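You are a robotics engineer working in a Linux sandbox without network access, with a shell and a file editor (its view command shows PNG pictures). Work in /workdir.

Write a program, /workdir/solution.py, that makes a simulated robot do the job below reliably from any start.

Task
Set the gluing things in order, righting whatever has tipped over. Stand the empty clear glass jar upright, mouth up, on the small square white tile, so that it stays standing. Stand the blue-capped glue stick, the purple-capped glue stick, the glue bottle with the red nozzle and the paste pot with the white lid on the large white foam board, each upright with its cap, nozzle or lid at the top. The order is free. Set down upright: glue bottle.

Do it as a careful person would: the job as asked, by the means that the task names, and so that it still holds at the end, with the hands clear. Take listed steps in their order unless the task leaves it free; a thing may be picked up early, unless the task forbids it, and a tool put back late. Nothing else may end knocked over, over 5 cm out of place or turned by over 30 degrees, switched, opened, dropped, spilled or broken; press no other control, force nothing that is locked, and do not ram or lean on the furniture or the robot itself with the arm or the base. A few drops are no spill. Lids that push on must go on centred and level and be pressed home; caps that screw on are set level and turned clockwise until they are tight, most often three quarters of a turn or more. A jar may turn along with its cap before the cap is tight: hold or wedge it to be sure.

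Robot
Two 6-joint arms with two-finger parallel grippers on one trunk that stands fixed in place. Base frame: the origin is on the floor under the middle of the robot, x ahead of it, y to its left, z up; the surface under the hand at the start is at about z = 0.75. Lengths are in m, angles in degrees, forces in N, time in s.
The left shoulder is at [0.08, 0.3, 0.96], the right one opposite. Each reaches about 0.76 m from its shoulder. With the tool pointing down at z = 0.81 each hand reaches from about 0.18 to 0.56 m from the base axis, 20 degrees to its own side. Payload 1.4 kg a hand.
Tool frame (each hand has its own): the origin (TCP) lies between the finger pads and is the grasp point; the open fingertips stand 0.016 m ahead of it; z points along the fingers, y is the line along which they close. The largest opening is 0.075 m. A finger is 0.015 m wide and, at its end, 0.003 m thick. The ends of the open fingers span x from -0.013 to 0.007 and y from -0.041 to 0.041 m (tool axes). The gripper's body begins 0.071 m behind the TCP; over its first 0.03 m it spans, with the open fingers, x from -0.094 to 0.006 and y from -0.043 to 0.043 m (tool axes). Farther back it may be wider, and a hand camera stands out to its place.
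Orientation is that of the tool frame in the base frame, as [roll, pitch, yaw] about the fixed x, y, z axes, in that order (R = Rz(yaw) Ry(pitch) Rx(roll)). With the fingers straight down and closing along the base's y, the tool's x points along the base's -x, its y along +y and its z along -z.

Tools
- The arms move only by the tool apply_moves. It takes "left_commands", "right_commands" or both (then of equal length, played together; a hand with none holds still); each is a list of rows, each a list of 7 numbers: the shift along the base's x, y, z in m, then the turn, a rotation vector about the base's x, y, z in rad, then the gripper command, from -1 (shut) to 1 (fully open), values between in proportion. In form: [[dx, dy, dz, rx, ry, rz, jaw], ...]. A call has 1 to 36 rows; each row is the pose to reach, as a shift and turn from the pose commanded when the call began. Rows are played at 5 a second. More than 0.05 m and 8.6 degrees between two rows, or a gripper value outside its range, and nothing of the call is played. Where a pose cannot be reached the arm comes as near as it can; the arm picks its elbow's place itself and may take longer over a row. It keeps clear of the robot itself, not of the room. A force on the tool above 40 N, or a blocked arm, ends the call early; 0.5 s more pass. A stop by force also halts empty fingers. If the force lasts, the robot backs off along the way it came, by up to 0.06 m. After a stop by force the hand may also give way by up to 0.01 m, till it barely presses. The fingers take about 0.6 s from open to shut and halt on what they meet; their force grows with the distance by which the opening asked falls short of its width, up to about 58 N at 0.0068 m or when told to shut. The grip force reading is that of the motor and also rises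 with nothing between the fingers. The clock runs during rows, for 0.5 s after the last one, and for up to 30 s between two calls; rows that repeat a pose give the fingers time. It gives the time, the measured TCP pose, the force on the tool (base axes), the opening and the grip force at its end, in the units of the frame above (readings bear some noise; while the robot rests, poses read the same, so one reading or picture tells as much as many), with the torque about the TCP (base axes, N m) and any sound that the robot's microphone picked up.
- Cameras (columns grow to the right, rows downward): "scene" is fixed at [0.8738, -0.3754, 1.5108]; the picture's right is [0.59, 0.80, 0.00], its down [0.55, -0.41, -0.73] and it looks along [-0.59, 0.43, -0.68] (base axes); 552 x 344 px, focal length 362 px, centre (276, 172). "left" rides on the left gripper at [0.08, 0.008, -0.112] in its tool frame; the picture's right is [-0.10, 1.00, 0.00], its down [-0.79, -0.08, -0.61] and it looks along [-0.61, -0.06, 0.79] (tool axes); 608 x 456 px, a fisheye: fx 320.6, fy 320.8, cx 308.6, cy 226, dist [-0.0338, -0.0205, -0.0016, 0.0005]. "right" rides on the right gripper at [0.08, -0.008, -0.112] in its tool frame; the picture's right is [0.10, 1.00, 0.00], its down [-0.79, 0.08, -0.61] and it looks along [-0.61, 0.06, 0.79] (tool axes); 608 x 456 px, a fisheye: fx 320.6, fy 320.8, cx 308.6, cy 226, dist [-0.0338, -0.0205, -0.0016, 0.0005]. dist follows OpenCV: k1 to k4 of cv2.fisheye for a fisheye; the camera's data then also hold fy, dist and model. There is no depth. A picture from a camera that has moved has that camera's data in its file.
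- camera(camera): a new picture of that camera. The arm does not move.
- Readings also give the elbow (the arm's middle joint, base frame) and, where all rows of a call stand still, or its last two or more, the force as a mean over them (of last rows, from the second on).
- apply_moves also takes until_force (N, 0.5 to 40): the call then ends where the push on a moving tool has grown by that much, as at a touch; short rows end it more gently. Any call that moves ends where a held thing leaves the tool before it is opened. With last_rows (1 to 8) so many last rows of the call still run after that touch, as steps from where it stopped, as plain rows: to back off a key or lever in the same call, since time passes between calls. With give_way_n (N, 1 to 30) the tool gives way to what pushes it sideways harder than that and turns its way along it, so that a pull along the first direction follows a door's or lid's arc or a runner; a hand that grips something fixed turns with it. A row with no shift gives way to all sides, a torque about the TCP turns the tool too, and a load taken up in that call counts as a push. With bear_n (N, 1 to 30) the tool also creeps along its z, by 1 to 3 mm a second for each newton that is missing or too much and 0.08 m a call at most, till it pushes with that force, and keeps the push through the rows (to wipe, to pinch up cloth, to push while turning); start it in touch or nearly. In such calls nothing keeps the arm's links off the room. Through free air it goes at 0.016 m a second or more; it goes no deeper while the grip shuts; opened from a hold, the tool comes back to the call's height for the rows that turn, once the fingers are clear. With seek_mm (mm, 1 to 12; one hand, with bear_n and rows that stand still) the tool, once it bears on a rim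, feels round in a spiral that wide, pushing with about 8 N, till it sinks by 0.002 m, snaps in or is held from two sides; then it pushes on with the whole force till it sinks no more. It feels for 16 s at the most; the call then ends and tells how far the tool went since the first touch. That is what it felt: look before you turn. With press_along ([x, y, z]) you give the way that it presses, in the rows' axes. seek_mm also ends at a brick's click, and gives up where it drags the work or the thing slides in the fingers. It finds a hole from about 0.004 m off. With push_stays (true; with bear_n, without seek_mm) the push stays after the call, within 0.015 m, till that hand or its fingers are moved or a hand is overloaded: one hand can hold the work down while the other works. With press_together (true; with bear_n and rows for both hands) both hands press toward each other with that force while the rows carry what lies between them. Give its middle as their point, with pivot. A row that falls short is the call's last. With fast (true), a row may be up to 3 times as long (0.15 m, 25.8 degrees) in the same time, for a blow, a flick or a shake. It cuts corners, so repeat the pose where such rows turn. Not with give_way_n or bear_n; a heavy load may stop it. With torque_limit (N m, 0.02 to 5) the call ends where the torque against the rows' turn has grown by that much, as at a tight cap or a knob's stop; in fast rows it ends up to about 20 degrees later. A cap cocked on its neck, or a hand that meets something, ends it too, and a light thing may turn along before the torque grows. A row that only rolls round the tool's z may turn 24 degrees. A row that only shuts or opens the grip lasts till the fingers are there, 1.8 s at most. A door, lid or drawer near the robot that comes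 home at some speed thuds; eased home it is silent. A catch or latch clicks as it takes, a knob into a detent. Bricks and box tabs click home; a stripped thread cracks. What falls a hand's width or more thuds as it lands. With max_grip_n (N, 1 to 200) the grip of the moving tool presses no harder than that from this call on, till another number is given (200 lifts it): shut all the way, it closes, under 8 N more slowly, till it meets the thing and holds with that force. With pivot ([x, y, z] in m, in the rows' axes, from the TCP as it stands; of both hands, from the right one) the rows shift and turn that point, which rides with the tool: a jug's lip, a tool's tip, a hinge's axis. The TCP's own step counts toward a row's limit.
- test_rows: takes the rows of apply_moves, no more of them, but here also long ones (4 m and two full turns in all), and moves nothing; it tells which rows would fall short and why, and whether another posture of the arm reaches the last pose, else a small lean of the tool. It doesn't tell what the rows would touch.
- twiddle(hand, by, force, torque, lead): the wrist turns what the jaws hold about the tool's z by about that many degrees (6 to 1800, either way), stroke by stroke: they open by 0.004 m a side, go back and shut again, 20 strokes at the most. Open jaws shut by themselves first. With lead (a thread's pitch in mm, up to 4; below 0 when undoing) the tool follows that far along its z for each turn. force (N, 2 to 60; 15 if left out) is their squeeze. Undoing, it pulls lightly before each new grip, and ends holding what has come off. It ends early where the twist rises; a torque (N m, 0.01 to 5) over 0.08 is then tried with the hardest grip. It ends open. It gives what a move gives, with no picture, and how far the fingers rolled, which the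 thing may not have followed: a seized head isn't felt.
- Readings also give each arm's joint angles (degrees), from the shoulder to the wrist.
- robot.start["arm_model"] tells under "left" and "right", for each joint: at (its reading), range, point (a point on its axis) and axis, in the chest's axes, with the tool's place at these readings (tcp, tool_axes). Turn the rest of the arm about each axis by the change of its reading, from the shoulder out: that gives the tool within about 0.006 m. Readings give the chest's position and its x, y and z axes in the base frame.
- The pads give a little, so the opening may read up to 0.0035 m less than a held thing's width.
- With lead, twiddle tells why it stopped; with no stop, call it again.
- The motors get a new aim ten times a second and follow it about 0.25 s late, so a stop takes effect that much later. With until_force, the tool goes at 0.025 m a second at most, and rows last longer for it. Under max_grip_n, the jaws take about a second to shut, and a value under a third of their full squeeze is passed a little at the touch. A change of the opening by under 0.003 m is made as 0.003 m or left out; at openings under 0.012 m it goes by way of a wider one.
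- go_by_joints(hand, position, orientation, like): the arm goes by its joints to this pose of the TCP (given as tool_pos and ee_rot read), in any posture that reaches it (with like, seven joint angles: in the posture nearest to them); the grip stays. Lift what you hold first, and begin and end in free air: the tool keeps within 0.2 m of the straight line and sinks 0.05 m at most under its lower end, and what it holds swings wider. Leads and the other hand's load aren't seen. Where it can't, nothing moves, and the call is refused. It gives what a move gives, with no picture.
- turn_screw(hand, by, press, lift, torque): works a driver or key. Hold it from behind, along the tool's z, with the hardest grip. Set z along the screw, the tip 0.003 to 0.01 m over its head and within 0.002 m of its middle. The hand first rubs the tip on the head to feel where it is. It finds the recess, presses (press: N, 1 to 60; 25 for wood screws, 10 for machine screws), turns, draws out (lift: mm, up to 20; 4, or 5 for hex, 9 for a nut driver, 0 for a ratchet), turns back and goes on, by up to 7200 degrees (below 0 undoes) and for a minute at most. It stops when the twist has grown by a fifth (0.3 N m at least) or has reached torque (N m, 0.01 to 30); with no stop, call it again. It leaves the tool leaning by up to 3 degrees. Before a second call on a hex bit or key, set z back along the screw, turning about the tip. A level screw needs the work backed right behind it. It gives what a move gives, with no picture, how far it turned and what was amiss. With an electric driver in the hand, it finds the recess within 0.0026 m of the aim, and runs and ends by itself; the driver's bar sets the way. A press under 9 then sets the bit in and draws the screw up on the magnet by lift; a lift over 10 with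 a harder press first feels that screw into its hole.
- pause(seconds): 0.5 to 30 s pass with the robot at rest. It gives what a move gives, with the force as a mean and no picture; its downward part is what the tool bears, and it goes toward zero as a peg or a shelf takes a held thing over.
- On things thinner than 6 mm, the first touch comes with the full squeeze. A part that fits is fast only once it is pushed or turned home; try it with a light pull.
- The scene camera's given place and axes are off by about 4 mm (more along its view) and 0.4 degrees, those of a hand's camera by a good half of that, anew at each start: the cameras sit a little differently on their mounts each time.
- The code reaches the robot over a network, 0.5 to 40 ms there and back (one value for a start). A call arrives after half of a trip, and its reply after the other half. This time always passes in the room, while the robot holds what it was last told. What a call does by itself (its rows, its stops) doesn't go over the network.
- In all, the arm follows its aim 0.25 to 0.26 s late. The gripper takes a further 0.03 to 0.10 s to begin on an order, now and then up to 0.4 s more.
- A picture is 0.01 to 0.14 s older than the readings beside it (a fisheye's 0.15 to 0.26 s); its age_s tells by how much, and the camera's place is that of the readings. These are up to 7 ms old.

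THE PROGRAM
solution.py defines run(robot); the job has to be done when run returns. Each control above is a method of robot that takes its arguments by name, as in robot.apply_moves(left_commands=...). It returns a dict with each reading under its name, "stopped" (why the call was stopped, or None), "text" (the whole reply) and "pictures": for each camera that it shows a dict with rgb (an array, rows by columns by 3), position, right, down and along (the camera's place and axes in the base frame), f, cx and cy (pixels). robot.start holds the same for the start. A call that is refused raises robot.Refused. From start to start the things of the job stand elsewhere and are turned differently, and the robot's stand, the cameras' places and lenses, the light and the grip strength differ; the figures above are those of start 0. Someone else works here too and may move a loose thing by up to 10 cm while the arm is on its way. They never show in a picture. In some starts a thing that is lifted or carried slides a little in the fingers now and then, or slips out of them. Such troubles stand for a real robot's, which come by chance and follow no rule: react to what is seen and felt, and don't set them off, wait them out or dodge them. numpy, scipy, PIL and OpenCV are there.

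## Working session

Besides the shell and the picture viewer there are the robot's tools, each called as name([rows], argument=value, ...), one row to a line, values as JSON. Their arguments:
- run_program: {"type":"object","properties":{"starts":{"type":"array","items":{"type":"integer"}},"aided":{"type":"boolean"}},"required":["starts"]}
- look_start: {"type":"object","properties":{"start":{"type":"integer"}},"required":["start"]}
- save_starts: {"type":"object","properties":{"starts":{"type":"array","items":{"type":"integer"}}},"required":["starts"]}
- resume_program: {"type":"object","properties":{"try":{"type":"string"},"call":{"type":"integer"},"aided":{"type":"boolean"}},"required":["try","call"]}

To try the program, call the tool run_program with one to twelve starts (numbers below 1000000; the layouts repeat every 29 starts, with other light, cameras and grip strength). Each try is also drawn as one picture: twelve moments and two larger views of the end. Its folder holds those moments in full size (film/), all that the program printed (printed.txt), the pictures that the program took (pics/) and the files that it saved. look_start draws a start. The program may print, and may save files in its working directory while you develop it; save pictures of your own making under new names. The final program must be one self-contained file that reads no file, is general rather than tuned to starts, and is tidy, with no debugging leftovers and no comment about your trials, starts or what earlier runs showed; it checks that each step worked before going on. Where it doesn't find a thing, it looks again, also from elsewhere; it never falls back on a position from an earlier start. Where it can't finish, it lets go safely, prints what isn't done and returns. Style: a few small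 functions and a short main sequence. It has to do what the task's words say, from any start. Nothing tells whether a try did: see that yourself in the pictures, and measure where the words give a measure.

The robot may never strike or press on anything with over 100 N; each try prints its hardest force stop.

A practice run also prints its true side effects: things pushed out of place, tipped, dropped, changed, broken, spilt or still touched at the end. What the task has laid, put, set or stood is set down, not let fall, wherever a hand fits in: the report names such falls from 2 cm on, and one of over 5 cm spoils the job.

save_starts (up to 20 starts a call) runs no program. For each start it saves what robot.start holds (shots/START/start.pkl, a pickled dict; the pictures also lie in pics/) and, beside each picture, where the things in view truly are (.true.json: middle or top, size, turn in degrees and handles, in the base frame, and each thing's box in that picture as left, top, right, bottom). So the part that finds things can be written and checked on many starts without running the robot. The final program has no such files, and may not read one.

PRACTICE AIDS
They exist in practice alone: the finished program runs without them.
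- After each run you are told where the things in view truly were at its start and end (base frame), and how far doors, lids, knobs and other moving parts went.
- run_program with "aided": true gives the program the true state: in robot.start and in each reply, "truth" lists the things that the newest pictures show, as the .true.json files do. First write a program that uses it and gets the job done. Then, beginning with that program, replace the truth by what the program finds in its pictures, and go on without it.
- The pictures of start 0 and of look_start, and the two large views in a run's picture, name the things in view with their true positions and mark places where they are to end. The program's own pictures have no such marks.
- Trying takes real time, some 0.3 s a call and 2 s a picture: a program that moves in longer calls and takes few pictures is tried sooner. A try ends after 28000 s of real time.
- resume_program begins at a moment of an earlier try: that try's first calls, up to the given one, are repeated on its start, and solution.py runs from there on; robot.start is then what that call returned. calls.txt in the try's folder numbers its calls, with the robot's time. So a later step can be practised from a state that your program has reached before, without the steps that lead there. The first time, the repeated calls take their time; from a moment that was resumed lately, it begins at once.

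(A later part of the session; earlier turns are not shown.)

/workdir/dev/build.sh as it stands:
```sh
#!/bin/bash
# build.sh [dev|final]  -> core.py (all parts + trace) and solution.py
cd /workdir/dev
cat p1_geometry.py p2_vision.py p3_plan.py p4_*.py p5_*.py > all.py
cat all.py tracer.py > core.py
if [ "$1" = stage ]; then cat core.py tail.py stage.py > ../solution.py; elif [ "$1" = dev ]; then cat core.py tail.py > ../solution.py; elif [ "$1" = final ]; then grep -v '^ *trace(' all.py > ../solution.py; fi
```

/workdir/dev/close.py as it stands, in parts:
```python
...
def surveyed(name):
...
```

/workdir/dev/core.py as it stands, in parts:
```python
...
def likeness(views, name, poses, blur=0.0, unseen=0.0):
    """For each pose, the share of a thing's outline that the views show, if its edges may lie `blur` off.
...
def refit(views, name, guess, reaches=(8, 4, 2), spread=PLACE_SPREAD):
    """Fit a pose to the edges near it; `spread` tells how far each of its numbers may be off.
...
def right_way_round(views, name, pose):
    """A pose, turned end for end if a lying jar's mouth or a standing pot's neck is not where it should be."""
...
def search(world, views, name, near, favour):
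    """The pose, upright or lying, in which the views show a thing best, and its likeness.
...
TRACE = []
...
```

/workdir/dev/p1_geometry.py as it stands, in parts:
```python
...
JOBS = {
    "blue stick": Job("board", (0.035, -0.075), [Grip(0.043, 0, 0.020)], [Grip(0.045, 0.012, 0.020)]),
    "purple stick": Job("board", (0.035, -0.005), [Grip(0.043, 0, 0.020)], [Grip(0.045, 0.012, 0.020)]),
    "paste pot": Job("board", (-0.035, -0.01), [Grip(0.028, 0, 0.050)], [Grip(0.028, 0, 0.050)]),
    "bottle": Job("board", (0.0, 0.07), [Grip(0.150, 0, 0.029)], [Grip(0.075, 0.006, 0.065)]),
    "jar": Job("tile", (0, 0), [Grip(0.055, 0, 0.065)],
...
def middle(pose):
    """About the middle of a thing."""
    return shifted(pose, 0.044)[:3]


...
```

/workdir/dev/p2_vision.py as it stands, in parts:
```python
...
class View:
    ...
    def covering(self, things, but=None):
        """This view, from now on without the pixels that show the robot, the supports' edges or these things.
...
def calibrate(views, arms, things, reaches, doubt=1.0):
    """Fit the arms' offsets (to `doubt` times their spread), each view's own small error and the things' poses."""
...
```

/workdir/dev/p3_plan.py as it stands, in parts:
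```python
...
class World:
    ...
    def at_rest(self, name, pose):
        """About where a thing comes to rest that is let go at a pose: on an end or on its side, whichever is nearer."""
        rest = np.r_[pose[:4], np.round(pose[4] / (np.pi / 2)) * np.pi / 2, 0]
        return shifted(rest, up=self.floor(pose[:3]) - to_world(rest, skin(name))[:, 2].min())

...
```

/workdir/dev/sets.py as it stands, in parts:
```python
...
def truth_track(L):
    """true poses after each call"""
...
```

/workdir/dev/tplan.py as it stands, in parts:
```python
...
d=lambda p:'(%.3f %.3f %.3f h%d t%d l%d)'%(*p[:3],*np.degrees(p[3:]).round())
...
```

```bash
cd /workdir/dev; cat p4_find.py p5_job.py
```

```text
# ---------------------------------------------------------------- finding things

def stripe(views, name, poses):
    """For each pose, how much darker than its borders the views show the near side of a thing's stripe."""
    around = ring(SHAPES[name][-1], 0, np.linspace(0, 2 * np.pi, 12, endpoint=False)) * [1, 1, 0]
    rings = np.stack([to_world(poses, around + (STRIPES[name] + z) * UP) for z in (-0.008, 0, 0.008)])
    outward, total, shown = unit(around) @ frame(poses).swapaxes(1, 2), 0, 0.5
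    for view in views:
        below, on, above = view.sample("detail", rings)
        contrast = (below + above) / 4 - on / 2
        weights = dot(unit(view.eye - rings[1]), outward).clip(0) ** 2 * np.isfinite(contrast)
        total, shown = total + dot(np.nan_to_num(contrast), weights), shown + weights.sum(-1)
    return total / shown


def likeness(views, name, poses, blur=0.0, unseen=0.0):
    """For each pose, the share of a thing's outline that the views show, if its edges may lie `blur` off.

    What is hidden is left out, or else counts as much as `unseen`.
    """
    totals, shown = {}, {}
    for view in views:
        for part in SHAPES[name]:
            points, outward, lengths = outline(part, poses, view.eye, 16 if blur else 48)
            pixel = np.linalg.norm(points - view.eye, axis=-1) / view.focal[0]
            step = outward * np.minimum(blur + 2.5 * pixel, 0.9 * part.foot)[..., None]
            inside, outside = view.sample(part.colour, np.stack([points - step, points + step]))
            contrast = np.nan_to_num(((inside - outside) * np.sign(lengths) / 0.3).clip(-1, 1), nan=unseen)
            weights = abs(lengths) / pixel * (unseen > 0 or view.shows(part.colour, points))
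            totals[part.colour] = totals.get(part.colour, 0) + dot(contrast, weights)
            shown[part.colour] = shown.get(part.colour, 0) + weights.sum(-1)
    if "lid" in totals:     # where its top doesn't show, the pot's sides have to tell
        totals["lid"] += 14 * totals["solid"] / (shown["solid"] + 20)
    scores = [totals[colour] / (shown[colour] + 20) for colour in totals]
    return (2 * scores[0] + scores[-1]) / 3 + (0.3 * stripe(views, name, poses) if name in STRIPES else 0)


def refit(views, name, guess, reaches=(8, 4, 2), spread=PLACE_SPREAD):
    """Fit a pose to the edges near it; `spread` tells how far each of its numbers may be off.

    Each part may swell or shrink by a pixel or two, as blurred edges do.
    """
    x = expected = np.r_[guess, np.zeros(4)]
    for reach in reaches:
        found = [(view, find_edges(view, name, x[:6], reach)) for view in views]
        for _ in range(4):
            rows = np.vstack([edge_equations(view, edges, x[:6], reach, x[6:]) for view, edges in found])
            x = x + newton_step(rows[:, 6:-1], rows[:, -1], x - expected, np.r_[spread, np.ones(4)])
    return x[:6]


def mouth_evidence(views, pose):
    """How much more glass the views show through the foot of a lying jar than through its mouth."""
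    disc, evidence = grid([-1, 0, 1], [-2, -1, 0, 1, 2], 0) * [0.014, 0.009, 0], 0
    for view in views:
        ends = view.sample("glass", np.stack([to_world(shifted(pose, z), disc) for z in (0, length_of("jar"))]))
        shown = np.isfinite(ends).mean(1).min()
        if shown:
            aslant = abs(np.sin(2 * np.arccos(unit(pose[:3] - view.eye) @ frame(pose)[:, 2])))
            evidence += shown * aslant * np.subtract(*np.nanmedian(ends, 1))
    return evidence


def right_way_round(views, name, pose):
    """A pose, turned end for end if a lying jar's mouth or a standing pot's neck is not where it should be."""
    evidence = 0
    if name == "jar" and is_lying(pose):
        evidence = mouth_evidence(views, pose)
    elif name == "paste pot" and is_upright(pose):
        evidence = stripe(views, name, shifted(pose, 0.002)[None])[0]
    trace("mouth", evidence)
    if evidence > -0.1:
        return pose
    return np.r_[shifted(pose, length_of(name))[:4], wrap(pose[4] + np.pi), pose[5]]


def features(name, pose, eye):
    """Points at which a thing keeps its looks whatever lies behind it: its near side or, of glass, the outline."""
    points, angles = [], np.linspace(0, 2 * np.pi, 48, endpoint=False)
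    for part in SHAPES[name]:
        if part.colour == "glass":
            edge, outward, lengths = outline(part, pose[None], eye, 128)
            points += [(edge + outward * offset)[lengths != 0] for offset in np.linspace(-0.004, 0.003, 10)]
        else:
            rings = np.linspace(ring(part, 0, angles), ring(part, 1, angles), int((part.high - part.low) * 500) + 1)
            points.append(to_world(pose, rings[dot((eye - pose[:3]) @ frame(pose) - rings, rings * [1, 1, 0]) > 0]))
    return np.vstack(points)


def slide(name, pose, before, after, favour):
    """How far a held thing, at a pose in one view, has sunk in the fingers by the next, and how well that fits.

    That it has stayed in place counts more by `favour`.
    """
    points, drops = features(name, pose, before.eye), np.arange(45) / 1000
    then = before.covering({}).sample("detail", points)
    points = after.eye + (points[np.isfinite(then)] - before.eye) @ before.axes @ after.axes.T
    now = after.covering({}).sample("detail", points - drops[:, None, None] * UP)
    match = unit(np.nan_to_num(now)) @ unit(then[np.isfinite(then)]) + favour * (drops == 0)
    trace("slide", name, drops[match.argmax()] * 1e3, match.max(), match[0] - favour, match[5:].max())
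    return drops[match.argmax()], match.max()


def within_reach(points):
    return (points[..., 0] > 0.15) & (np.hypot(points[..., 0] - 0.06, abs(points[..., 1]) - 0.3) < 0.71)


def candidates(world, views, name, centre, radius, lying):
    """Poses round a centre that put a thing's first part where its colour shows."""
    part = SHAPES[name][0]
    step, halfway = np.clip(0.3 * part.foot, 0.005, 0.02), (part.low + part.high) / 2
    offsets = np.arange(-radius, radius, step)
    places = grid(centre[0] + offsets, centre[1] + offsets, TABLE)
    places = places[(np.linalg.norm(places[:, :2] - centre[:2], axis=1) < radius) & within_reach(places)]
    if name not in SUPPORTS:
        places[:, 2] = world.floor(places)
    elif name == "tile" and "board" in world.things:
        places = places[world.depth_on("board", places) < -0.02]
    places[:, 2] += lying_height(name) if lying else halfway
    around = grid([-1, 0, 1], [-1, 0, 1], 0) * 0.4 * part.foot
    colour = np.array([view.sample(part.colour, places[:, None] + around) for view in views])
    colour = np.nansum(colour, (0, 2)) / (np.isfinite(colour).sum((0, 2)) + 4)
    turns = 360 if lying else {"board": 180, "bottle": 180, "tile": 90}.get(name, 1)
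    places = places[np.argsort(-colour)[:150 if part.colour in HUES else 700 if turns > 1 else 3000]]
    return shifted(poses_at(places, np.arange(0, turns, 15) * DEG, lying * np.pi / 2), -halfway), step


def search(world, views, name, near, favour):
    """The pose, upright or lying, in which the views show a thing best, and its likeness.

    A known pose counts more by `favour`. With `near`, only its surroundings are searched.
    """
    views = [view.covering(world.things, but=name) for view in views]
    centre, radius = (middle(world.things[name]), 0.22) if near else (np.array([0.4, 0.0]), 0.6)
    found = [refit(views, name, world.things[name], (14, 7, 3))] if name in world.things else []
    for lying in (0,) if name in SUPPORTS else (0, 1):
        poses, step = candidates(world, views, name, centre, radius, lying)
        scores = np.concatenate([likeness(views, name, some, 0.7 * step)
                                 for some in np.array_split(poses, len(poses) // 2000 + 1)])
        for _ in range(4):
            best = poses[scores.argmax()]
            found.append(refit(views, name, best))
            apart = np.linalg.norm(to_world(poses, skin(name)[::16]) - to_world(best, skin(name)[::16]), axis=-1)
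            scores[apart.max(-1) < 0.03] = -np.inf
    scores = likeness(views, name, np.array(found))
    scores[0] += favour * (name in world.things)
    trace("search", name, near, scores.argmax(), found[scores.argmax()], scores)
    return found[scores.argmax()], scores.max()


def map_table(world, views):
    """Mark where the views show bare wood or a support; anything else may be clutter."""
    points = np.dstack([CELLS, np.full(CELLS.shape[:2], TABLE)])
    clutter = np.array([view.covering({}).sample("solid", points) for view in views])
    world.bare |= (clutter < 0.4).sum(0) > 0.3 * np.isfinite(clutter).sum(0)
    for name, pose in world.things.items():
        outside = -world.depth_on(name, points) if name in SUPPORTS else distance_to(name, pose, points) - 0.025
        world.bare |= outside < 0.015
    clear = cv2.erode(world.bare.astype(np.uint8), np.ones((3, 3)))
    world.relief = np.where(clear, world.floor(points), TABLE + 0.025)


# ---------------------------------------------------------------- the job

SOUGHT = ("board", "bottle", "blue stick", "purple stick", "tile", "paste pot", "paint pot", "jar")
FOUND = (0.55, 0.52, 0.48, 0.44)      # the least likeness at which a thing counts as found, look after look
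STILL_THERE = 0.25  # and at which it counts as being where it was expected
UNCHANGED = 0.2     # the least match of a held thing with its last picture
STAGE = 0.35        # the longest way that a thing is carried without a look at it
GRIP_FORCE = 25
GUARD = 25          # the rise in force that stops the hand near a thing
STANDING = [0.01, 0.01, 0.003, FIXED, FIXED, FIXED]
LYING = [0.01, 0.01, 0.003, 0.05, FIXED, FIXED]


class Bench:
    """The robot with its two arms and what it knows of the table."""

    def __init__(self, robot):
        self.robot, self.world, self.scene_error = robot, World(), np.zeros(6)
        self.things, self.setbacks, self.doubts = self.world.things, Counter(), Counter()
        self.arms = [Arm(robot, "left"), Arm(robot, "right")]

    def check(self, margin, patience, doubt):
        """Raise a doubt if a test's margin is below zero. For each earlier time, `patience` more is let pass."""
        if margin + patience * self.doubts[doubt] < 0:
            self.doubts[doubt] += 1
            raise Trouble(doubt)

    def look(self, arm=None):
        """A view from an arm's camera, or from the scene camera."""
        reply = self.robot.pause(seconds=0.5)
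        for each in self.arms:
            each.note(reply)
        camera = arm.side if arm else "scene"
        view = View(self.robot.camera(camera=camera)["pictures"][camera], arm, self.arms)
        if not arm:
            view.place(self.scene_error)
        return view

    def park(self, arm):
        goal = np.array([0.28, 0.56 * arm.sign, 1.02, 0.5 * arm.sign, 155 * DEG, 0])
        if stride(goal - arm.pose) > 0.04:
            travel(self.world, arm, goal)

    def look_round(self, arm, aims):
        """Views from an arm's camera, high above all things: for each (point, count), that many of the point."""
        views, unknown = [], World()
        for point, count in aims:
            for pose in lookouts(unknown, arm, point, count):
                with suppress(Trouble):
                    travel(unknown, arm, pose)
                views.append(self.look(arm))
        self.park(arm)
        return views

    def look_at(self, points):
        """Views of some points from above, by the cameras that can get there."""
        return [view for arm in self.arms for view in self.look_round(
            arm, [(point, 2 + (point[1] * arm.sign > 0)) for point in points if point[1] * arm.sign > -0.15])]

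    def look_over(self, x):
        """Views along the whole width of the table."""
        return [view for arm in self.arms for view in self.look_round(
            arm, [(spot, 1) for spot in grid(x, np.array([0.05, 0.22, 0.4]) * arm.sign, TABLE)])]

    def find(self, name, views):
        """Find a thing in the views. While in doubt, add views of its last place and then of the whole table."""
        known = name in self.things
        for again, enough in enumerate(FOUND):
            near = known and again < 2
            if again:
                views += self.look_at([middle(self.things[name])]) if near else self.look_over(0.25 + 0.1 * again)
                calibrate(views, self.arms, dict(self.things), (12, 6, 3), 0.3)
            pose, score = search(self.world, views, name, near, favour=0.15)
            if score > enough:
                self.things[name] = right_way_round(views, name, pose)
                return
        self.things.pop(name, None)
        print(f"The {name} was not found.")

    def survey(self):
        """Look the table over with all cameras, calibrate the arms on the way, and find the things."""
        for arm in self.arms:
            arm.move(arm.pose + [0, 0, 0.12, 0, -20 * DEG, 0], 0.15)
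            self.park(arm)
        views = [self.look()]
        self.find("board", views)
        if "board" not in self.things:
            raise Trouble("the arms can't be calibrated without the board")
        for arm in self.arms:
            own = self.look_round(arm, [(self.things["board"][:3], 3), (np.array([0.48, 0.22 * arm.sign, TABLE]), 2)])
            arm.camera += camera_shift(own)
            views += own
        calibrate(views, self.arms, self.things, (40, 25, 12, 6, 3))
        for names in SOUGHT[1:5], SOUGHT[5:]:
            for name in names:
                self.find(name, views)
            calibrate(views, self.arms, self.things, (6, 3, 2))
        self.scene_error = views[0].error
        map_table(self.world, views)

    def review(self, names):
        """Look at some things anew from above, and find them, their neighbours and any lost things again."""
        points = [middle(self.things[name]) for name in names if name in self.things]
        for arm in self.arms:
            self.park(arm)
        views = [self.look()] + self.look_at(points)
        calibrate(views, self.arms, dict(self.things), (12, 6, 3), 0.3)
        for name in SOUGHT:
            if name not in self.things or any(np.linalg.norm(point - middle(self.things[name])) < 0.16 for point in points):
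                self.find(name, views)
        map_table(self.world, views)

    def confirm(self, name, views, guess):
        """A thing's pose as close views show it, if it rests where it is expected."""
        views = [view.covering(self.things, but=name) for view in views]
        pose = refit(views, name, guess, (14, 7, 3), LYING if is_lying(guess) or name in SUPPORTS else STANDING)
        score = likeness(views[-1:], name, pose[None], blur=0.002, unseen=0.35)[0]
        trace("sight", name, guess, pose, score)
        self.check(score + 0.06 * (len(views) - 1) - STILL_THERE, 0.04, f"the {name} is not seen in its place")
        self.check(0.03 - stride(pose - guess), 0, f"the {name} is off its place")
        return pose

    def close_in(self, plan):
        """Bring the open fingers round a thing, looking on the way; gives its pose."""
        arm, name, pose, views = plan.arm, plan.name, plan.source, []
        for back in (HOVER / 2, 0, 0):
            views.append(self.look(arm))
            pose = self.confirm(name, views, np.r_[pose[:2], plan.source[2], pose[3:]])
            goal = shifted(hand_for(pose, plan.tilt, plan.grip), -back)
            if stride(goal - arm.pose) > 0.015:
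                arm.move(goal, until_force=GUARD)
            arm.settle(goal)
        if name == "jar" and not plan.final and is_lying(pose):
            self.check(mouth_evidence(views, pose) + 0.1, 1, "the jar seems to lie the other way round")
        return pose

    def take(self, plan):
        """Go up to a thing, see that it is still there, and grip it."""
        arm, name, hover = plan.arm, plan.name, shifted(hand_for(plan.source, plan.tilt, plan.grip), -HOVER)
        travel(self.world, arm, hover)
        seen, score = search(self.world, [self.look(arm)], name, near=True, favour=0.4)
        if score > FOUND[0] + 0.1 * self.setbacks[name] and np.linalg.norm(middle(seen) - middle(plan.source)) > 0.02:
            self.things[name] = seen
            raise Trouble(f"the {name} has moved")
        try:
            pose = self.close_in(plan)
        except Trouble:
            arm.move(hover)
            raise
        arm.set_jaw(-1.0, max_grip_n=GRIP_FORCE)
        trace("grip", name, arm.opening)
        hand, across = arm.pose, frame(arm.pose)[:, 1]
        self.things[name] = np.r_[pose[:3] + across * dot(across, hand[:3] - pose[:3]), hand[3], pose[4], hand[5]]

    def convey(self, plan, way):
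        """Move the hand along a way, and with it the thing that it holds."""
        hand = plan.arm.pose
        try:
            plan.arm.follow(way, 0.08)
            plan.arm.settle(way[-1])
        finally:
            self.things[plan.name] = carried(self.things[plan.name], hand, plan.arm.pose)

    def hand_over(self, plan, target):
        """The hand's pose at which the thing in it hangs over a target."""
        return carried(plan.arm.pose, self.things[plan.name], shifted(target, up=LIFT))

    def carry(self, plan, target):
        """Take a held thing to hang over a target, in stages, after each making up for any slide in the fingers."""
        arm, name, view = plan.arm, plan.name, self.look(plan.arm)
        for _ in range(16):
            if abs(arm.opening - plan.grip.width) > 0.005:
                raise Trouble(f"the fingers don't hold the {name} well")
            pose, goal, opening = self.things[name], self.hand_over(plan, target), arm.opening
            if stride(goal - arm.pose) < 0.015:
                return view
            lack = TABLE + LIFT - to_world(pose, skin(name))[:, 2].min()
            way = np.array([arm.pose, shifted(arm.pose, up=lack)]) if lack > 0.012 else route(self.world, arm, goal, name)
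            self.convey(plan, way[progress(way) <= progress(way)[-1] / np.ceil(progress(way)[-1] / STAGE)])
            earlier, view = view, self.look(arm)
            drop, match = slide(name, pose, earlier, view, 0.2 if abs(arm.opening - opening) < 0.0005 else 0.1)
            self.check(match - UNCHANGED, 0.04, f"the {name} has shifted in the fingers")
            self.things[name] = shifted(self.things[name], up=-drop)
            trace("held", name, self.things[name], arm.opening * 1e3)
        raise Trouble(f"the {name} does not get to its place")

    def aim(self, plan, view):
        """The plan's target, corrected by a close view of the support."""
        if not plan.final:
            return plan.target
        support = JOBS[plan.name].support
        target = carried(plan.target, self.things[support], self.confirm(support, [view], self.things[support]))
        return np.r_[target[:2], plan.target[2:]]

    def set_down(self, arm, above, drop):
        """Lower the hand from a pose, after `drop` in small steps, till the thing in it stands, and open it."""
        stalled = 0
        try:
            arm.settle(above)
            arm.move(shifted(above, up=-drop), 0.03, until_force=GUARD)
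            while stalled < 2 and arm.pose[2] > above[2] - 2 * LIFT:
                height = arm.pose[2]
                arm.pass_through([np.r_[above[:2], height - 0.003, above[3:]]] * 2)
                stalled = stalled + 1 if height - arm.pose[2] < 0.001 else 0
                trace("lower", (arm.pose - above)[:3] * 1e3)
        except Trouble as touch:
            print(f"Letting go early, since {touch}")
        arm.set_jaw(1.0)

    def give_up(self, plan):
        """Set down on the spot what the fingers may still hold, and take the hand straight up."""
        arm = plan.arm
        arm.set_jaw(-1.0)
        if arm.holding:
            self.set_down(arm, arm.pose, 0)
        self.things[plan.name] = self.world.at_rest(plan.name, self.things[plan.name])
        try:
            arm.move(shifted(arm.pose, up=0.07))
        finally:
            arm.set_jaw(1.0)

    def transfer(self, plan):
        """Move a thing to its goal, or to where it can be gripped better."""
        arm, name = plan.arm, plan.name
        trace("plan", plan.name, plan.arm.side, plan.cost, hand_for(plan.source, plan.tilt, plan.grip), hand_for(plan.target, plan.tilt, plan.grip))
        self.check(1 - plan.cost / BLOCKED, 0.15, f"no hand can get at the {name}")
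        self.park(self.arms[1 - self.arms.index(arm)])
        self.take(plan)
        try:
            above = self.hand_over(plan, self.aim(plan, self.carry(plan, plan.target)))
        except Trouble:
            self.give_up(plan)
            raise
        self.things[name] = plan.target
        self.set_down(arm, above, LIFT - 0.01)
        arm.move(shifted(arm.pose, -HOVER, 0.005))
        seen = self.confirm(name, [self.look(arm)], plan.target)
        if not plan.final:
            self.things[name] = np.r_[seen[:2], plan.target[2], seen[3:]]

    def is_done(self, name):
        support, pose = JOBS[name].support, self.things.get(name)
        return (pose is not None and support in self.things and is_upright(pose)
                and self.world.depth_on(support, pose) > SHAPES[name][-1].foot - 0.006)

    def pending(self):
        """The things still to move: first those that lie in the way on a support, last those that gave trouble."""
        names = [name for name, job in JOBS.items() if name in self.things and job.support in self.things
                 and self.setbacks[name] < 7 and not self.is_done(name)]
        return sorted(names, key=lambda name: (self.setbacks[name] // 2, -self.world.floor(middle(self.things[name]))))

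    def work(self):
        """Move things till all are seen to be in place; what gives trouble is looked at anew and tried later."""
        doubtful, checked = [], False
        for _ in range(36):
            left = self.pending()
            if checked and not left:
                return
            try:
                if doubtful or not left:
                    names, doubtful = doubtful or SUPPORTS, []
                    self.review(names)
                    checked = names == SUPPORTS
                else:
                    plan = next_move(self.world, self.arms, left)
                    doubtful, checked = [plan.name], False
                    self.transfer(plan)
                    doubtful = []
            except Trouble as trouble:
                print(f"Looking again, since {trouble}.")
                trace("TROUBLE", trouble)
                self.setbacks.update(doubtful)


def run(robot):
    bench = Bench(robot)
    try:
        bench.survey()
        bench.work()
        for arm in bench.arms:
            bench.park(arm)
    except Trouble as trouble:
        print(f"Stopping, since {trouble}.")
    left = [name for name in JOBS if not bench.is_done(name)]
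    print("Not done: " + ", ".join(left) if left else "All things stand in their places.")
```

```bash
cd /workdir/dev; ./build.sh; cat tgroups.py; echo ------; cat replay.py; echo ------; cat tpot2.py; echo -----; cat potsets.py; echo ------; cat tload.py; echo -----; cat stage.py; ls /tmp/pot_*; ls ../runs
```

```text
"""search in logged view sets: score, error (mm, deg) and the next best scores"""
from groups import *
seen=set(); names=sys.argv[3].split(',') if len(sys.argv)>3 else JOBS
for L,b,g,T in groups(sys.argv[1],int(sys.argv[2])):
    for n in names:
        key=(n,tuple(np.round(T[n][:2],2)))
        if key in seen or not any(np.isfinite(v.covering({}).sample('solid',middle(T[n])[None])).all() for v in g if v.arm): continue
        seen.add(key); keep=b.things[n]
        if g[0].i<10: b.things.pop(n,None)
        else: b.things[n]=np.r_[middle(keep)[:2]+[.05,.03],TABLE,0,0,0]
        TRACE.clear(); p,s=search(b.world,g,n,g[0].i>10,0); sc=np.array(TRACE[-1].split('[')[1].strip(']').split(),float)
        TRACE.append('-'); q=right_way_round(g,n,p); ev=TRACE[-1]; b.things[n]=keep
        print(sys.argv[1][4:],g[0].i,len(g),n.ljust(13),'up ' if is_upright(T[n]) else 'LIE','on' if b.world.floor(middle(T[n]))>TABLE else '  ','|','%s %.2f err %3.0f %3.0f'%('up ' if is_upright(p) else 'LIE',s,*err(n,p,T[n])),np.sort(sc)[::-1][1:4],ev,d(p),flush=True)
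------
import os; os.environ["OMP_NUM_THREADS"]=os.environ["OPENBLAS_NUM_THREADS"]="1"
import sys,time
from lay import *
from core import *
import core
from tplan import d
WANT=lambda i:True
class Log:
    """runs/<name>: entries (method, kwargs, reply), pictures filled in from pics/"""
    def __init__(s,name):
        s.dir='/workdir/runs/'+name; s.log=pickle.load(open(s.dir+'/log.pkl','rb')); s.start=s.log[0][2]; s.n=int(name.split('start')[1])
        s.files=dict(zip([i for i,e in enumerate(s.log) if e[0]=='camera'],sorted(glob.glob(s.dir+'/pics/*.png'),key=lambda f:int(os.path.basename(f).split('_')[0]))[3:]))
        s.truth0=poses(truth(s.n%29))
    def picture(s,i):
        cam=s.log[i][1]['camera']; p=dict(s.log[i][2]['pictures'][cam]); p['rgb']=cv2.imread(s.files[i])[:,:,::-1].copy(); return cam,p
    def views(s,b,upto=None):
        out=[]
        for i,(m,kw,r) in enumerate(s.log[:upto]):
            if 'left_tool_pos' in r:
                for a in b.arms: a.note(r)
            if m=='camera' and (len(out)<11 or WANT(i)):
                cam,p=s.picture(i); v=View(p,{'left':b.arms[0],'right':b.arms[1]}.get(cam),b.arms); v.rgb=p['rgb']; v.i=i; v.truth=r.get('truth'); out.append(v)
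        return out
def draw(v,things,col=(0,255,0),img=None):
    img=v.rgb[:,:,::-1].copy() if img is None else img
    for n,p in things.items():
        for part in SHAPES[n]:
            pts,_,L=outline(part,p[None],v.eye)
            for q in v.project(pts[0][L[0]!=0]):
                if abs(q).max()<2000: cv2.circle(img,(int(round(q[0])),int(round(q[1]))),0,col,-1)
    return img
def sheet(imgs,path,cols=4,scale=1):
    imgs=[cv2.copyMakeBorder(i,0,456-i.shape[0],0,608-i.shape[1],0) for i in imgs]
    while len(imgs)%cols: imgs.append(0*imgs[0])
    im=np.vstack([np.hstack(imgs[i:i+cols]) for i in range(0,len(imgs),cols)])
    cv2.imwrite('/workdir/view/'+path,cv2.resize(im,None,fx=scale,fy=scale,interpolation=cv2.INTER_AREA))
------
from replay import *
core.TRACE_TO=lambda s:None; np.set_printoptions(precision=1,suppress=True,linewidth=220); n='paste pot'; tiles=[]
def profile(V,p,zs):
    keep=STRIPES[n]; out=stripe(V,n,np.array([shifted(p,z-keep) for z in zs])); return out
for f in sorted(glob.glob('/tmp/pot_*'))[int(sys.argv[1])::2]:
    w,g,t=pickle.load(open(f,'rb')); p,s=search(w,g,n,True,0); V=[v.covering(w.things,but=n) for v in g]
    e=(shifted(p,0.026)-shifted(t,0.025))[:2]*1e3
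    print(f[9:-4].ljust(16),'t%3.0f'%(t[4]/DEG),d(p),'%.2f'%s,'err %2.0f'%np.hypot(*e),(10*profile(V,p,np.arange(0.005,0.05,0.003))).round().astype(int),flush=True)
    if not is_upright(t) and abs(np.cos(p[4]))<.5:
        P=shifted(p,0.026)[:3]; v=min(g[1:],key=lambda v:abs(unit(v.eye-P)@frame(p)[:,2])+5*(not np.isfinite(v.sample('solid',P[None])).all()))
        u=v.project(P); r=0.05*v.focal[0]/np.linalg.norm(P-v.eye); M=np.array([[90/r,0,90-90/r*u[0]],[0,90/r,90-90/r*u[1]]])
        im=cv2.warpAffine(v.rgb[:,:,::-1].copy(),M,(180,180),flags=cv2.INTER_CUBIC); a,b=(v.project(np.array([p[:3],shifted(p,0.053)[:3]]))@M[:,:2].T+M[:,2]).astype(int).tolist()
        cv2.arrowedLine(im,a,b,(0,0,255),1); cv2.putText(im,f[9:-4].replace('start',''),(2,12),0,.45,(0,255,255),1); tiles.append(im)
cv2.imwrite('/tmp/t%s.png'%sys.argv[1],np.hstack(tiles))
-----
"""potsets.py RUN : pickle small view sets round the paste pot whenever it is not upright (and some upright ones)"""
import replay
from sets import *
run=sys.argv[1]; L=Log(run); T=truth_track(L); n='paste pot'
at=sorted({int(l.split()[0]) for l in open(L.dir+'/trace.txt') if l.split()[1:4]==['search','paste','pot']})
scenes=[i for i,e in enumerate(L.log) if e[0]=='camera' and e[1]['camera']=='scene']
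seen=set()
for k,s in enumerate(scenes):
    end=min([i for i in at if i>s] or [0])
    if not end or (k+1<len(scenes) and end>scenes[k+1]) or end-s>60: continue
    t=T[end][n]; c=shifted(t,0.025)[:3]; key=tuple(c.round(2))
    if (key,) in seen and is_upright(t) or (key,2) in seen: continue
    seen.add((key,2) if (key,) in seen else (key,))
    replay.WANT=lambda i:s<=i<=end
    L2,b,views=surveyed(run); g=[v for v in views if s<=v.i<=end]; w=b.world
    th={m:(w.at_rest(m,p) if m in JOBS else p) for m,p in T[end].items()}; th={m:p for m,p in th.items() if m in SUPPORTS or is_upright(p) and m!=n}
    if k: w.things.clear(); w.things.update(th); calibrate(g,b.arms,w.things,(12,6,3),0.3)
    w.things[n]=np.r_[c[:2]+[.05,.03],TABLE,0,0,0]
    for v in g: v.truth=None
    for a in b.arms: a.robot=None
    pickle.dump((w,g,t),open('/tmp/pot_%s_%d.pkl'%(run,s),'wb')); print(run,s,end,len(g),d(t),flush=True); del views,g
------
"""whole job with ideal arms in a logged world, things moved / fallen at random: do the plans and routes hold?"""
from tfeas import *
import collections
class A:
    def __init__(s,side): s.side=side; s.sign=1 if side=='left' else -1; s.pose=np.array([0.28,0.56*s.sign,1.02,0.5*s.sign,155*DEG,0]); s.opening=0.075; s.length=0; s.offsets=np.zeros(8)
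    def follow(s,w,v,**k): s.length+=progress(w)[-1]; s.pose=w[-1]+rng.normal(size=6)*[.001,.001,.001,.004,.004,.004]
    def move(s,g,*a,**k): s.follow(np.array([s.pose,g]),0)
    def settle(s,g): pass
class B(Bench):
    def __init__(s,w): s.world=w; s.things=w.things; s.arms=[A('left'),A('right')]; s.setbacks=Counter(); s.doubts=Counter(); s.top=0
    def look(s,arm=None): return None
    def take(s,plan):
        s.plan=plan; h=hand_for(plan.source,plan.tilt,plan.grip); travel(s.world,plan.arm,shifted(h,-HOVER)); plan.arm.move(h); plan.arm.opening=plan.grip.width
        hand=plan.arm.pose; s.things[plan.name]=np.r_[plan.source[:3],hand[3],plan.source[4],hand[5]]
    def convey(s,plan,way):
        low=max(to_world(carried(s.things[plan.name],plan.arm.pose,p),skin(plan.name))[:,2].min() for p in way)-TABLE; s.top=max(s.top,low)
        Bench.convey(s,plan,way)
    def aim(s,plan,view): return plan.target
    def set_down(s,arm,above,drop): arm.move(shifted(above,up=-LIFT))
    def give_up(s,plan): pass
    def confirm(s,n,v,g): return g
core.slide=lambda *a:(0,1)
run=sys.argv[1]; L,b,views=world(run); w=b.world; th0=dict(w.things); rng=np.random.default_rng(int(run.split('start')[1])); res=collections.Counter(); tops=[]
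for t in range(int(sys.argv[2])):
    w.things.update(th0); bb=B(w); what=''
    if t:
        n=list(JOBS)[rng.integers(4)] if t%2 else 'jar'
        for _ in range(200):
            a=rng.random()*7; q=th0[n].copy(); m=middle(q); m[:2]+=rng.uniform(.04,.1)*np.array([np.cos(a),np.sin(a)]); q[3]=rng.uniform(-3.14,3.14); q[:3]=m; q=shifted(q,-0.044)
            pts=to_world(q,skin(n))
            if w.gaps(pts+[0,0,0.008],0,n).min()>0.008 and (w.height(pts)<TABLE+0.001).all(): w.things[n]=q; what=n+d(q); break
    for n in JOBS:
        for k in range(4):
            if bb.is_done(n): break
            try: bb.transfer(plan_move(w,bb.arms,n))
            except Trouble as e: res[str(e)]+=1; print(run,t,what,'|',n,k,e); break
        else: print(run,t,what,n,'never'); res['never']+=1
        res['moves']+=k
    tops.append(bb.top)
print(run,dict(res),'highest carry',np.round(np.percentile(tops,[50,100])*1e3))
-----


# ================= development only: lay a thing down to practise righting it
import zlib
_convey = Bench.convey
def convey(self, plan, way):
    _convey(self, plan, way)
    if not hasattr(self, 'staged'):
        k = zlib.crc32(self.robot.start['pictures']['scene']['rgb'].tobytes())
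        self.staged = [['blue stick', 'bottle'], ['purple stick', 'paste pot']][k % 2]; self.count = {}
    self.count[plan.name] = self.count.get(plan.name, 0) + 1
    if plan.name in self.staged and self.count[plan.name] == (1 if plan.name != 'purple stick' else 2):
        arm = plan.arm; a = (30 if plan.name == 'bottle' else 62) * DEG
        c = arm.pose + np.array([[0, 0, 0.005, 0, a, 0], [0, 0, 0.005, 0, -a, 0], [0, 0, 0.005, 0, 0, a], [0, 0, 0.005, 0, 0, -a]])
        cost = pose_cost(self.world, arm, c, plan.name); back = arm.pose
        trace('STAGE', plan.name, cost)
        try: arm.move(c[cost.argmin()], 0.1)
        except Trouble: pass
        arm.set_jaw(1.0); arm.move(shifted(back, up=0.05), 0.1)
        raise Trouble('staged')
Bench.convey = convey
/tmp/pot_014_start16_198.pkl
/tmp/pot_014_start16_504.pkl
/tmp/pot_014_start16_554.pkl
/tmp/pot_014_start16_6.pkl
/tmp/pot_014_start19_240.pkl
/tmp/pot_014_start19_304.pkl
/tmp/pot_014_start19_488.pkl
/tmp/pot_014_start19_6.pkl
/tmp/pot_014_start19_612.pkl
/tmp/pot_015_start26_167.pkl
/tmp/pot_015_start26_219.pkl
/tmp/pot_015_start26_435.pkl
/tmp/pot_015_start26_6.pkl
/tmp/pot_016_start23_158.pkl
/tmp/pot_016_start23_394.pkl
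/tmp/pot_016_start23_6.pkl
/tmp/pot_017_start16_190.pkl
/tmp/pot_017_start16_392.pkl
/tmp/pot_017_start16_6.pkl
/tmp/pot_017_start19_195.pkl
/tmp/pot_017_start19_253.pkl
/tmp/pot_017_start19_377.pkl
/tmp/pot_017_start19_447.pkl
/tmp/pot_017_start19_6.pkl
/tmp/pot_017_start19_603.pkl
/tmp/pot_017_start19_722.pkl
/tmp/pot_017_start19_743.pkl
/tmp/pot_017_start9_234.pkl
/tmp/pot_017_start9_319.pkl
/tmp/pot_017_start9_469.pkl
/tmp/pot_017_start9_546.pkl
/tmp/pot_017_start9_6.pkl
/tmp/pot_017_start9_638.pkl
003_start0
004_start0
004_start12
004_start8
005_start12
006_start12
007_start2
007_start5
007_start9
008_start2
008_start23
008_start5
008_start9
009_start0
009_start2
010_start0
010_start1
010_start3
010_start5
011_start1
011_start3
011_start4
011_start6
012_start0
012_start1
012_start10
012_start5
012_start6
012_start7
013_start1
013_start10
013_start11
013_start13
013_start14
013_start15
014_start16
014_start17
014_start18
014_start19
015_start20
015_start21
015_start22
015_start24
015_start25
015_start26
015_start27
015_start28
016_start12
016_start2
016_start23
016_start3
016_start4
016_start5
016_start8
016_start9
017_start16
017_start19
017_start2
017_start9
```

```bash
cd /workdir/dev; cat groups.py; cat sets.py; cat close.py | head -30; cat rep.py; cat tail.py tracer.py
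```

```text
"""review view sets of a logged run (scene view + look-outs), calibrated on the true poses"""
from sets import *
def groups(run,upto=None):
    L=Log(run); import close; close.Log=lambda n:L
    if upto: L.views=(lambda f:lambda b:f(b,upto))(L.views)
    L,b,views=surveyed(run); T=truth_track(L); w=b.world
    at=[]
    for l in open(L.dir+'/trace.txt'):
        p=l.split()
        if len(p)>1 and p[1]=='search' and int(p[0]) not in at: at.append(int(p[0]))
    yield L,b,views[:11],T[views[10].i]
    starts=[k for k,v in enumerate(views) if not v.arm and k>0]
    for k in starts:
        end=min([i for i in at if i>=views[k].i] or [0]); g=[v for v in views[k:] if v.i<=end]
        if len(g)<3: continue
        th={n:p.copy() for n,p in T[g[-1].i].items()}
        for n,p in th.items():
            if n in JOBS: th[n]=w.at_rest(n,p)
        w.things.update(th); calibrate(g,b.arms,w.things,(12,6,3),0.3)
        yield L,b,g,T[g[-1].i]
def err(n,p,t):
    return np.linalg.norm(shifted(p,MID[n])[:2]-shifted(t,MID[n])[:2])*1e3, np.degrees(np.arccos(np.clip(frame(p)[:,2]@frame(t)[:,2],-1,1)))
"""view sets of logged runs with the true poses in the program's frame"""
from close import *
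from tcal import pinned
np.set_printoptions(precision=2,suppress=True,linewidth=220)
TN={'jar':'rinsing jar','bottle':'white glue bottle','paste pot':'paste pot','paint pot':'paint pot','tile':'drip tile'}
MID={'jar':0.044,'bottle':0.0875,'paste pot':0.025,'paint pot':0.025,'tile':0.003,'blue stick':0.041,'purple stick':0.041}
def truth_track(L):
    """true poses after each call"""
    cur={k:v.copy() for k,v in L.truth0.items()}; out=[]
    for m,kw,r in L.log:
        for t in r.get('truth') or []:
            if 'centre' not in t: continue
            c=np.array(t['centre']); n={v:k for k,v in TN.items()}.get(t['name'])
            if t['name']=='glue stick': n=min(('blue stick','purple stick'),key=lambda k:np.linalg.norm(shifted(cur[k],0.041)[:3]-c)+0*0) if not STICK.get(tuple(c)) else STICK[tuple(c)]
            if n is None: continue
            if t['name']=='glue stick':
                others=[np.array(u['centre']) for u in r['truth'] if u['name']=='glue stick' and 'centre' in u and u is not t and np.linalg.norm(np.array(u['centre'])-c)>0.005]
                dist=lambda k,q:np.linalg.norm(shifted(cur[k],0.041)[:3]-q)
                if dist(n,c)>0.002:
                    for o in others:
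                        for k,j in (('blue stick','purple stick'),('purple stick','blue stick')):
                            if dist(k,o)<0.003: n=j
            tilt=np.radians(t.get('tilt',0)); p=np.r_[c,np.radians(t['yaw']+(0 if n=='tile' else 90)),0 if tilt<0.15 else tilt,0]
            cur[n]=shifted(p,-MID[n])
        out.append(dict(cur))
    return out
STICK={}
def prepared(run):
    L=Log(run); b=Bench(L); views=L.views(b); f='/tmp/cal_%s.pkl'%run
    if not os.path.exists(f):
        L2,b2,v2=surveyed(run); pinned(v2[:11],b2.arms,L.truth0)
        pickle.dump(([(a.offsets,a.camera) for a in b2.arms],[v.error for v in v2[:11]]),open(f,'wb'))
    A,E=pickle.load(open(f,'rb'))
    for a,(o,c) in zip(b.arms,A): a.offsets,a.camera=o,c
    for k,v in enumerate(views): v.place(E[k] if k<11 else np.zeros(6) if v.arm else E[0])
    T=truth_track(L); sights={i-0 for i,n,P in traced(L)} if os.path.exists(L.dir+'/trace.txt') else set()
    groups=[views[:11]]; g=[]
    for v in views[11:]+[None]:
        if v is None or v.i in sights or not v.arm:
            if len(g)>2: groups.append(g)
            g=[v] if v is not None and not v.arm else []
        else: g.append(v)
    return L,b,views,T,groups
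RUNS=['008_start2','008_start5','008_start9','008_start23','009_start0','009_start2','010_start0','010_start1','010_start3','010_start5']
if __name__=='__main__':
    for run in RUNS:
        L,b,views,T,groups=prepared(run); print(run,[(g[0].i,len(g)) for g in groups])
from replay import *
core.TRACE_TO=lambda s:None
def surveyed(name):
    L=Log(name);b=Bench(L);views=L.views(b);w=b.world;V=views[:11];f='/tmp/surv_%s.pkl'%name
    if not os.path.exists(f):
        for a in b.arms: a.camera+=camera_shift([v for v in V if v.arm is a])
        w.things['board']=search(w,V[:1],'board',False,0)[0]
        calibrate(V,b.arms,w.things,(40,25,12,6,3))
        for names in SOUGHT[1:5],SOUGHT[5:]:
            for n in names: w.things[n]=search(w,V,n,False,0)[0]
            calibrate(V,b.arms,w.things,(6,3,2))
        w.things['jar']=right_way_round(V,'jar',w.things['jar'])
        pickle.dump(([(a.offsets,a.camera) for a in b.arms],[v.error for v in V],w.things),open(f,'wb'))
    A,E,th=pickle.load(open(f,'rb')); w.things.update(th); b.scene_error=E[0]
    for a,(o,c) in zip(b.arms,A): a.adjust(o); a.camera=c
    for k,v in enumerate(views): v.place(E[k] if k<11 else np.zeros(6) if v.arm else E[0])
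    map_table(w,V)
    return L,b,views
def traced(L,kind='sight'):
    import re
    out=[]
    for l in open(L.dir+'/trace.txt'):
        m=re.match(r'(\d+) %s ([a-z ]+) (.*)'%kind,l)
        if m:
            P=[np.array([float(x.lstrip('htl')) for x in g.split()]+[0])[:6]*[1,1,1,DEG,DEG,DEG] for g in re.findall(r'\((.*?)\)',m[3])]
            out.append((int(m[1]),m[2],P))
    return out
if __name__=='__main__':
    L,b,views=surveyed(sys.argv[1]); want=list(map(int,sys.argv[2:])); im=[]
    for i,n,P in traced(L):
"""rep.py 011 : compact report of runs"""
import sys,glob,re,pickle,numpy as np
for d in sorted(sum([glob.glob('/workdir/runs/%s*'%a) for a in sys.argv[1:]],[])):
    T=[l.rstrip().split(' ',1) for l in open(d+'/trace.txt')]; T=[(int(a[0]),a[1]) for a in T if a[0].isdigit() and len(a)>1]
    P=lambda s:[np.array([float(x.lstrip('htl')) for x in g.split()]) for g in re.findall(r'\((.*?)\)',s)]
    out=[];low=[];held=[];st=[]
    for i,s in T:
        w=s.split(); nm=re.match(r'\w+ ([a-z ]+?) ?(\(|True|False|left|right|\d|$)',s); nm=nm[1].split()[0][:4] if nm else ''
        if w[0]=='plan': p=P(s); out.append('%d:%s/%s%.0f'%(i,nm,'L' if ' left ' in s else 'R',float(re.search(r'(left|right) (\S+)',s)[2])))
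        if w[0] in('TROUBLE','STOP'): out.append('[%d %s]'%(i,s[:70]))
        if w[0]=='sight' and float(w[-1])<0.42: low.append('%d:%s %.2f'%(i,nm,float(w[-1])))
        if w[0]=='search':
            sc=np.array(re.search(r'\[(.*?)(\]|$)',s)[1].split(),float); near='True' in s; k=int(re.search(r'(True|False) (\d+)',s)[2])
            if sc.max()<0.55 or (near and k): low.append('%d:S%s%s %.2f'%(i,nm,'*' if near and k else '',sc.max()))
        if w[0]=='mouth' and abs(float(w[1]))<0.6: low.append('%d:mouth %s'%(i,w[1]))
        if w[0]=='held':
            pass
        if w[0]=='slide' and (float(w[-4])>0 or float(w[-3])<0.4): held.append('%d:%s %smm %.2f/%.2f'%(i,nm,w[-4],float(w[-3]),float(w[-2])))
        if w[0]=='settle': st.append(float(w[1]))
    print(d[14:],' '.join(out)); low and print('   low',', '.join(low)); held and print('   held',', '.join(held))
    st=np.array(st); print('   settles %d, over tol %d, max %.1f'%((st<1.5).sum(),(st>=1.5).sum(),st.max())) if len(st) else 0


# ================= development only
import pickle, time, traceback
class Recorder:
    def __init__(self, robot):
        self._r, self.start, self.Refused = robot, robot.start, robot.Refused
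        self.log = [('start', {}, self.strip(robot.start))]
        self.truth = robot.start.get('truth')
    def strip(self, r):
        r = dict(r)
        r['pictures'] = {c: {k: v for k, v in p.items() if k != 'rgb'} for c, p in (r.get('pictures') or {}).items()}
        return r
    def __getattr__(self, name):
        def call(**kw):
            r = getattr(self._r, name)(**kw)
            self.log.append((name, kw, self.strip(r)))
            if r.get('stopped'): trace('STOP', r['stopped'])
            return r
        return call
    def save(self):
        pickle.dump(self.log, open('log.pkl', 'wb'))
_run = run
def run(robot):
    global TRACE_TO
    robot = Recorder(robot)
    out = open('trace.txt', 'w')
    TRACE_TO = lambda s: out.write('%d %s\n' % (len(robot.log) - 1, s))
    try:
        _run(robot)
    except Exception:
        print(traceback.format_exc()[-400:])
    finally:
        robot.save(); out.close()


TRACE = []
def trace(*a):
    def f(v):
        if isinstance(v, np.ndarray) and v.shape == (6,): return '(%.4f %.4f %.4f h%.1f t%.1f l%.0f)' % (*v[:3], *(v[3:] / DEG))
        if isinstance(v, np.ndarray): return np.array2string(v, precision=2, suppress_small=True)
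        return '%.4g' % v if isinstance(v, float) else str(v)
    TRACE.append(' '.join(map(f, a)))
    TRACE_TO(TRACE[-1])
TRACE_TO = print
```

```bash
cd /workdir/dev; cat > tjar2.py <<'E'
import replay
from sets import *
run='017_start2'; replay.WANT=lambda i:300<=i<=365
L,b,views=surveyed(run); T=truth_track(L); w=b.world
g=[v for v in views if 300<=v.i<=365]; print([(v.i,v.arm and v.arm.side) for v in g])
th={n:(w.at_rest(n,p) if n in JOBS else p) for n,p in T[g[-1].i].items()}; t=T[g[-1].i]['jar']; print(d(t))
w.things.update({k:v for k,v in th.items() if k!='jar'}); w.things.pop('jar')
for upto in (4,7,10,13,len(g)):
    G=g[:upto]; calibrate(G,b.arms,dict(w.things),(12,6,3),0.3)
    TRACE.clear(); p,s=search(w,G,'jar',False,0); print(upto,TRACE[-1]); q=right_way_round(G,'jar',p); print('  ',TRACE[-1],d(q),middle(q), 'true score',likeness([v.covering(w.things,but='jar') for v in G],'jar',refit(G,'jar',t)[None]))
E
time python tjar2.py &
(for r in 016_start2 016_start5 016_start9 016_start12 015_start21 015_start27; do python tgroups.py $r 60 "jar,paste pot"; done) ; wait
```

```text
start2 6 11 jar           LIE    | LIE 0.73 err   1   1 [0.57 0.41 0.36] mouth 1.33 (0.546 0.251 0.783 h2 t90 l0)
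[(302, None), (305, 'left'), (308, 'left'), (311, 'left'), (315, 'left'), (318, 'left'), (321, 'left'), (325, 'left'), (328, 'left'), (331, 'left'), (335, 'right'), (338, 'right'), (341, 'right'), (345, 'left'), (348, 'left'), (351, 'left'), (355, 'right'), (358, 'right'), (361, 'right'), (365, 'right')]
(0.599 0.524 0.783 h-13 t90 l0)
4 search jar False 5 (0.5974 0.5227 0.7830 h347.7 t90.0 l-0) [0.2  0.06 0.08 0.18 0.27 0.35 0.26 0.17]
   mouth 0.5545 (0.597 0.523 0.783 h348 t90 l0) [0.64 0.51 0.78] true score [0.35]
7 search jar False 6 (0.5969 0.5227 0.7830 h347.7 t90.0 l-0) [0.26 0.28 0.23 0.07 0.22 0.21 0.37 0.33]
   mouth 1.243 (0.597 0.523 0.783 h348 t90 l0) [0.64 0.51 0.78] true score [0.37]
10 search jar False 4 (0.5978 0.5227 0.7830 h346.9 t90.0 l-0) [0.23 0.11 0.05 0.17 0.37 0.18 0.32 0.22]
   mouth 1.375 (0.598 0.523 0.783 h347 t90 l0) [0.64 0.51 0.78] true score [0.37]
13 search jar False 4 (0.5989 0.5224 0.7830 h346.7 t90.0 l-0) [0.11 0.07 0.05 0.21 0.34 0.13 0.21 0.29]
   mouth 1.391 (0.599 0.522 0.783 h347 t90 l0) [0.64 0.51 0.78] true score [0.35]
20 search jar False 4 (0.5987 0.5222 0.7830 h346.9 t90.0 l-0) [0.04 0.09 0.05 0.05 0.33 0.16 0.27 0.26]
   mouth 1.712 (0.599 0.522 0.783 h347 t90 l0) [0.64 0.51 0.78] true score [0.33]
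start2 6 11 paste pot     up     | up  0.99 err   1   0 [0.38 0.27 0.24] mouth 0.443 (0.441 0.031 0.750 h-5 t0 l0)
start5 6 11 jar           LIE    | LIE 0.53 err   1   2 [0.46 0.46 0.36] mouth 0.4463 (0.682 0.122 0.783 h318 t90 l0)
start5 6 11 paste pot     up     | up  0.99 err   1   0 [0.22 0.21 0.17] mouth 0.2506 (0.452 0.043 0.750 h-14 t0 l0)
start9 6 11 jar           LIE    | LIE 0.71 err   1   1 [0.59 0.4  0.4 ] mouth 1.582 (0.447 0.216 0.783 h1 t90 l0)
start9 6 11 paste pot     up     | up  1.03 err   1   0 [0.4  0.34 0.34] mouth 0.4306 (0.341 -0.004 0.750 h-11 t0 l0)
start12 6 11 jar           LIE    | LIE 0.78 err   1   1 [0.56 0.56 0.39] mouth 1.536 (0.498 0.197 0.783 h1 t90 l0)
start12 6 11 paste pot     up     | up  1.04 err   1   0 [0.37 0.35 0.31] mouth 0.4736 (0.391 -0.023 0.750 h5 t0 l0)
start21 6 11 jar           LIE    | LIE 0.76 err   9   1 [0.54 0.36 0.34] mouth 0.4169 (0.494 0.385 0.783 h1 t90 l0)
start21 6 11 paste pot     up     | up  0.72 err   6   0 [0.38 0.34 0.3 ] mouth 0.2983 (0.389 0.168 0.750 h-16 t0 l0)
start27 6 11 jar           LIE    | LIE 0.68 err   0   1 [0.44 0.42 0.39] mouth 1.511 (0.497 0.112 0.783 h2 t90 l0)
start27 6 11 paste pot     up     | up  0.99 err   2   0 [0.33 0.32 0.31] mouth 0.4888 (0.392 -0.108 0.750 h-9 t0 l0)
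real	0m23.559s
user	0m22.934s
sys	0m0.371s
```

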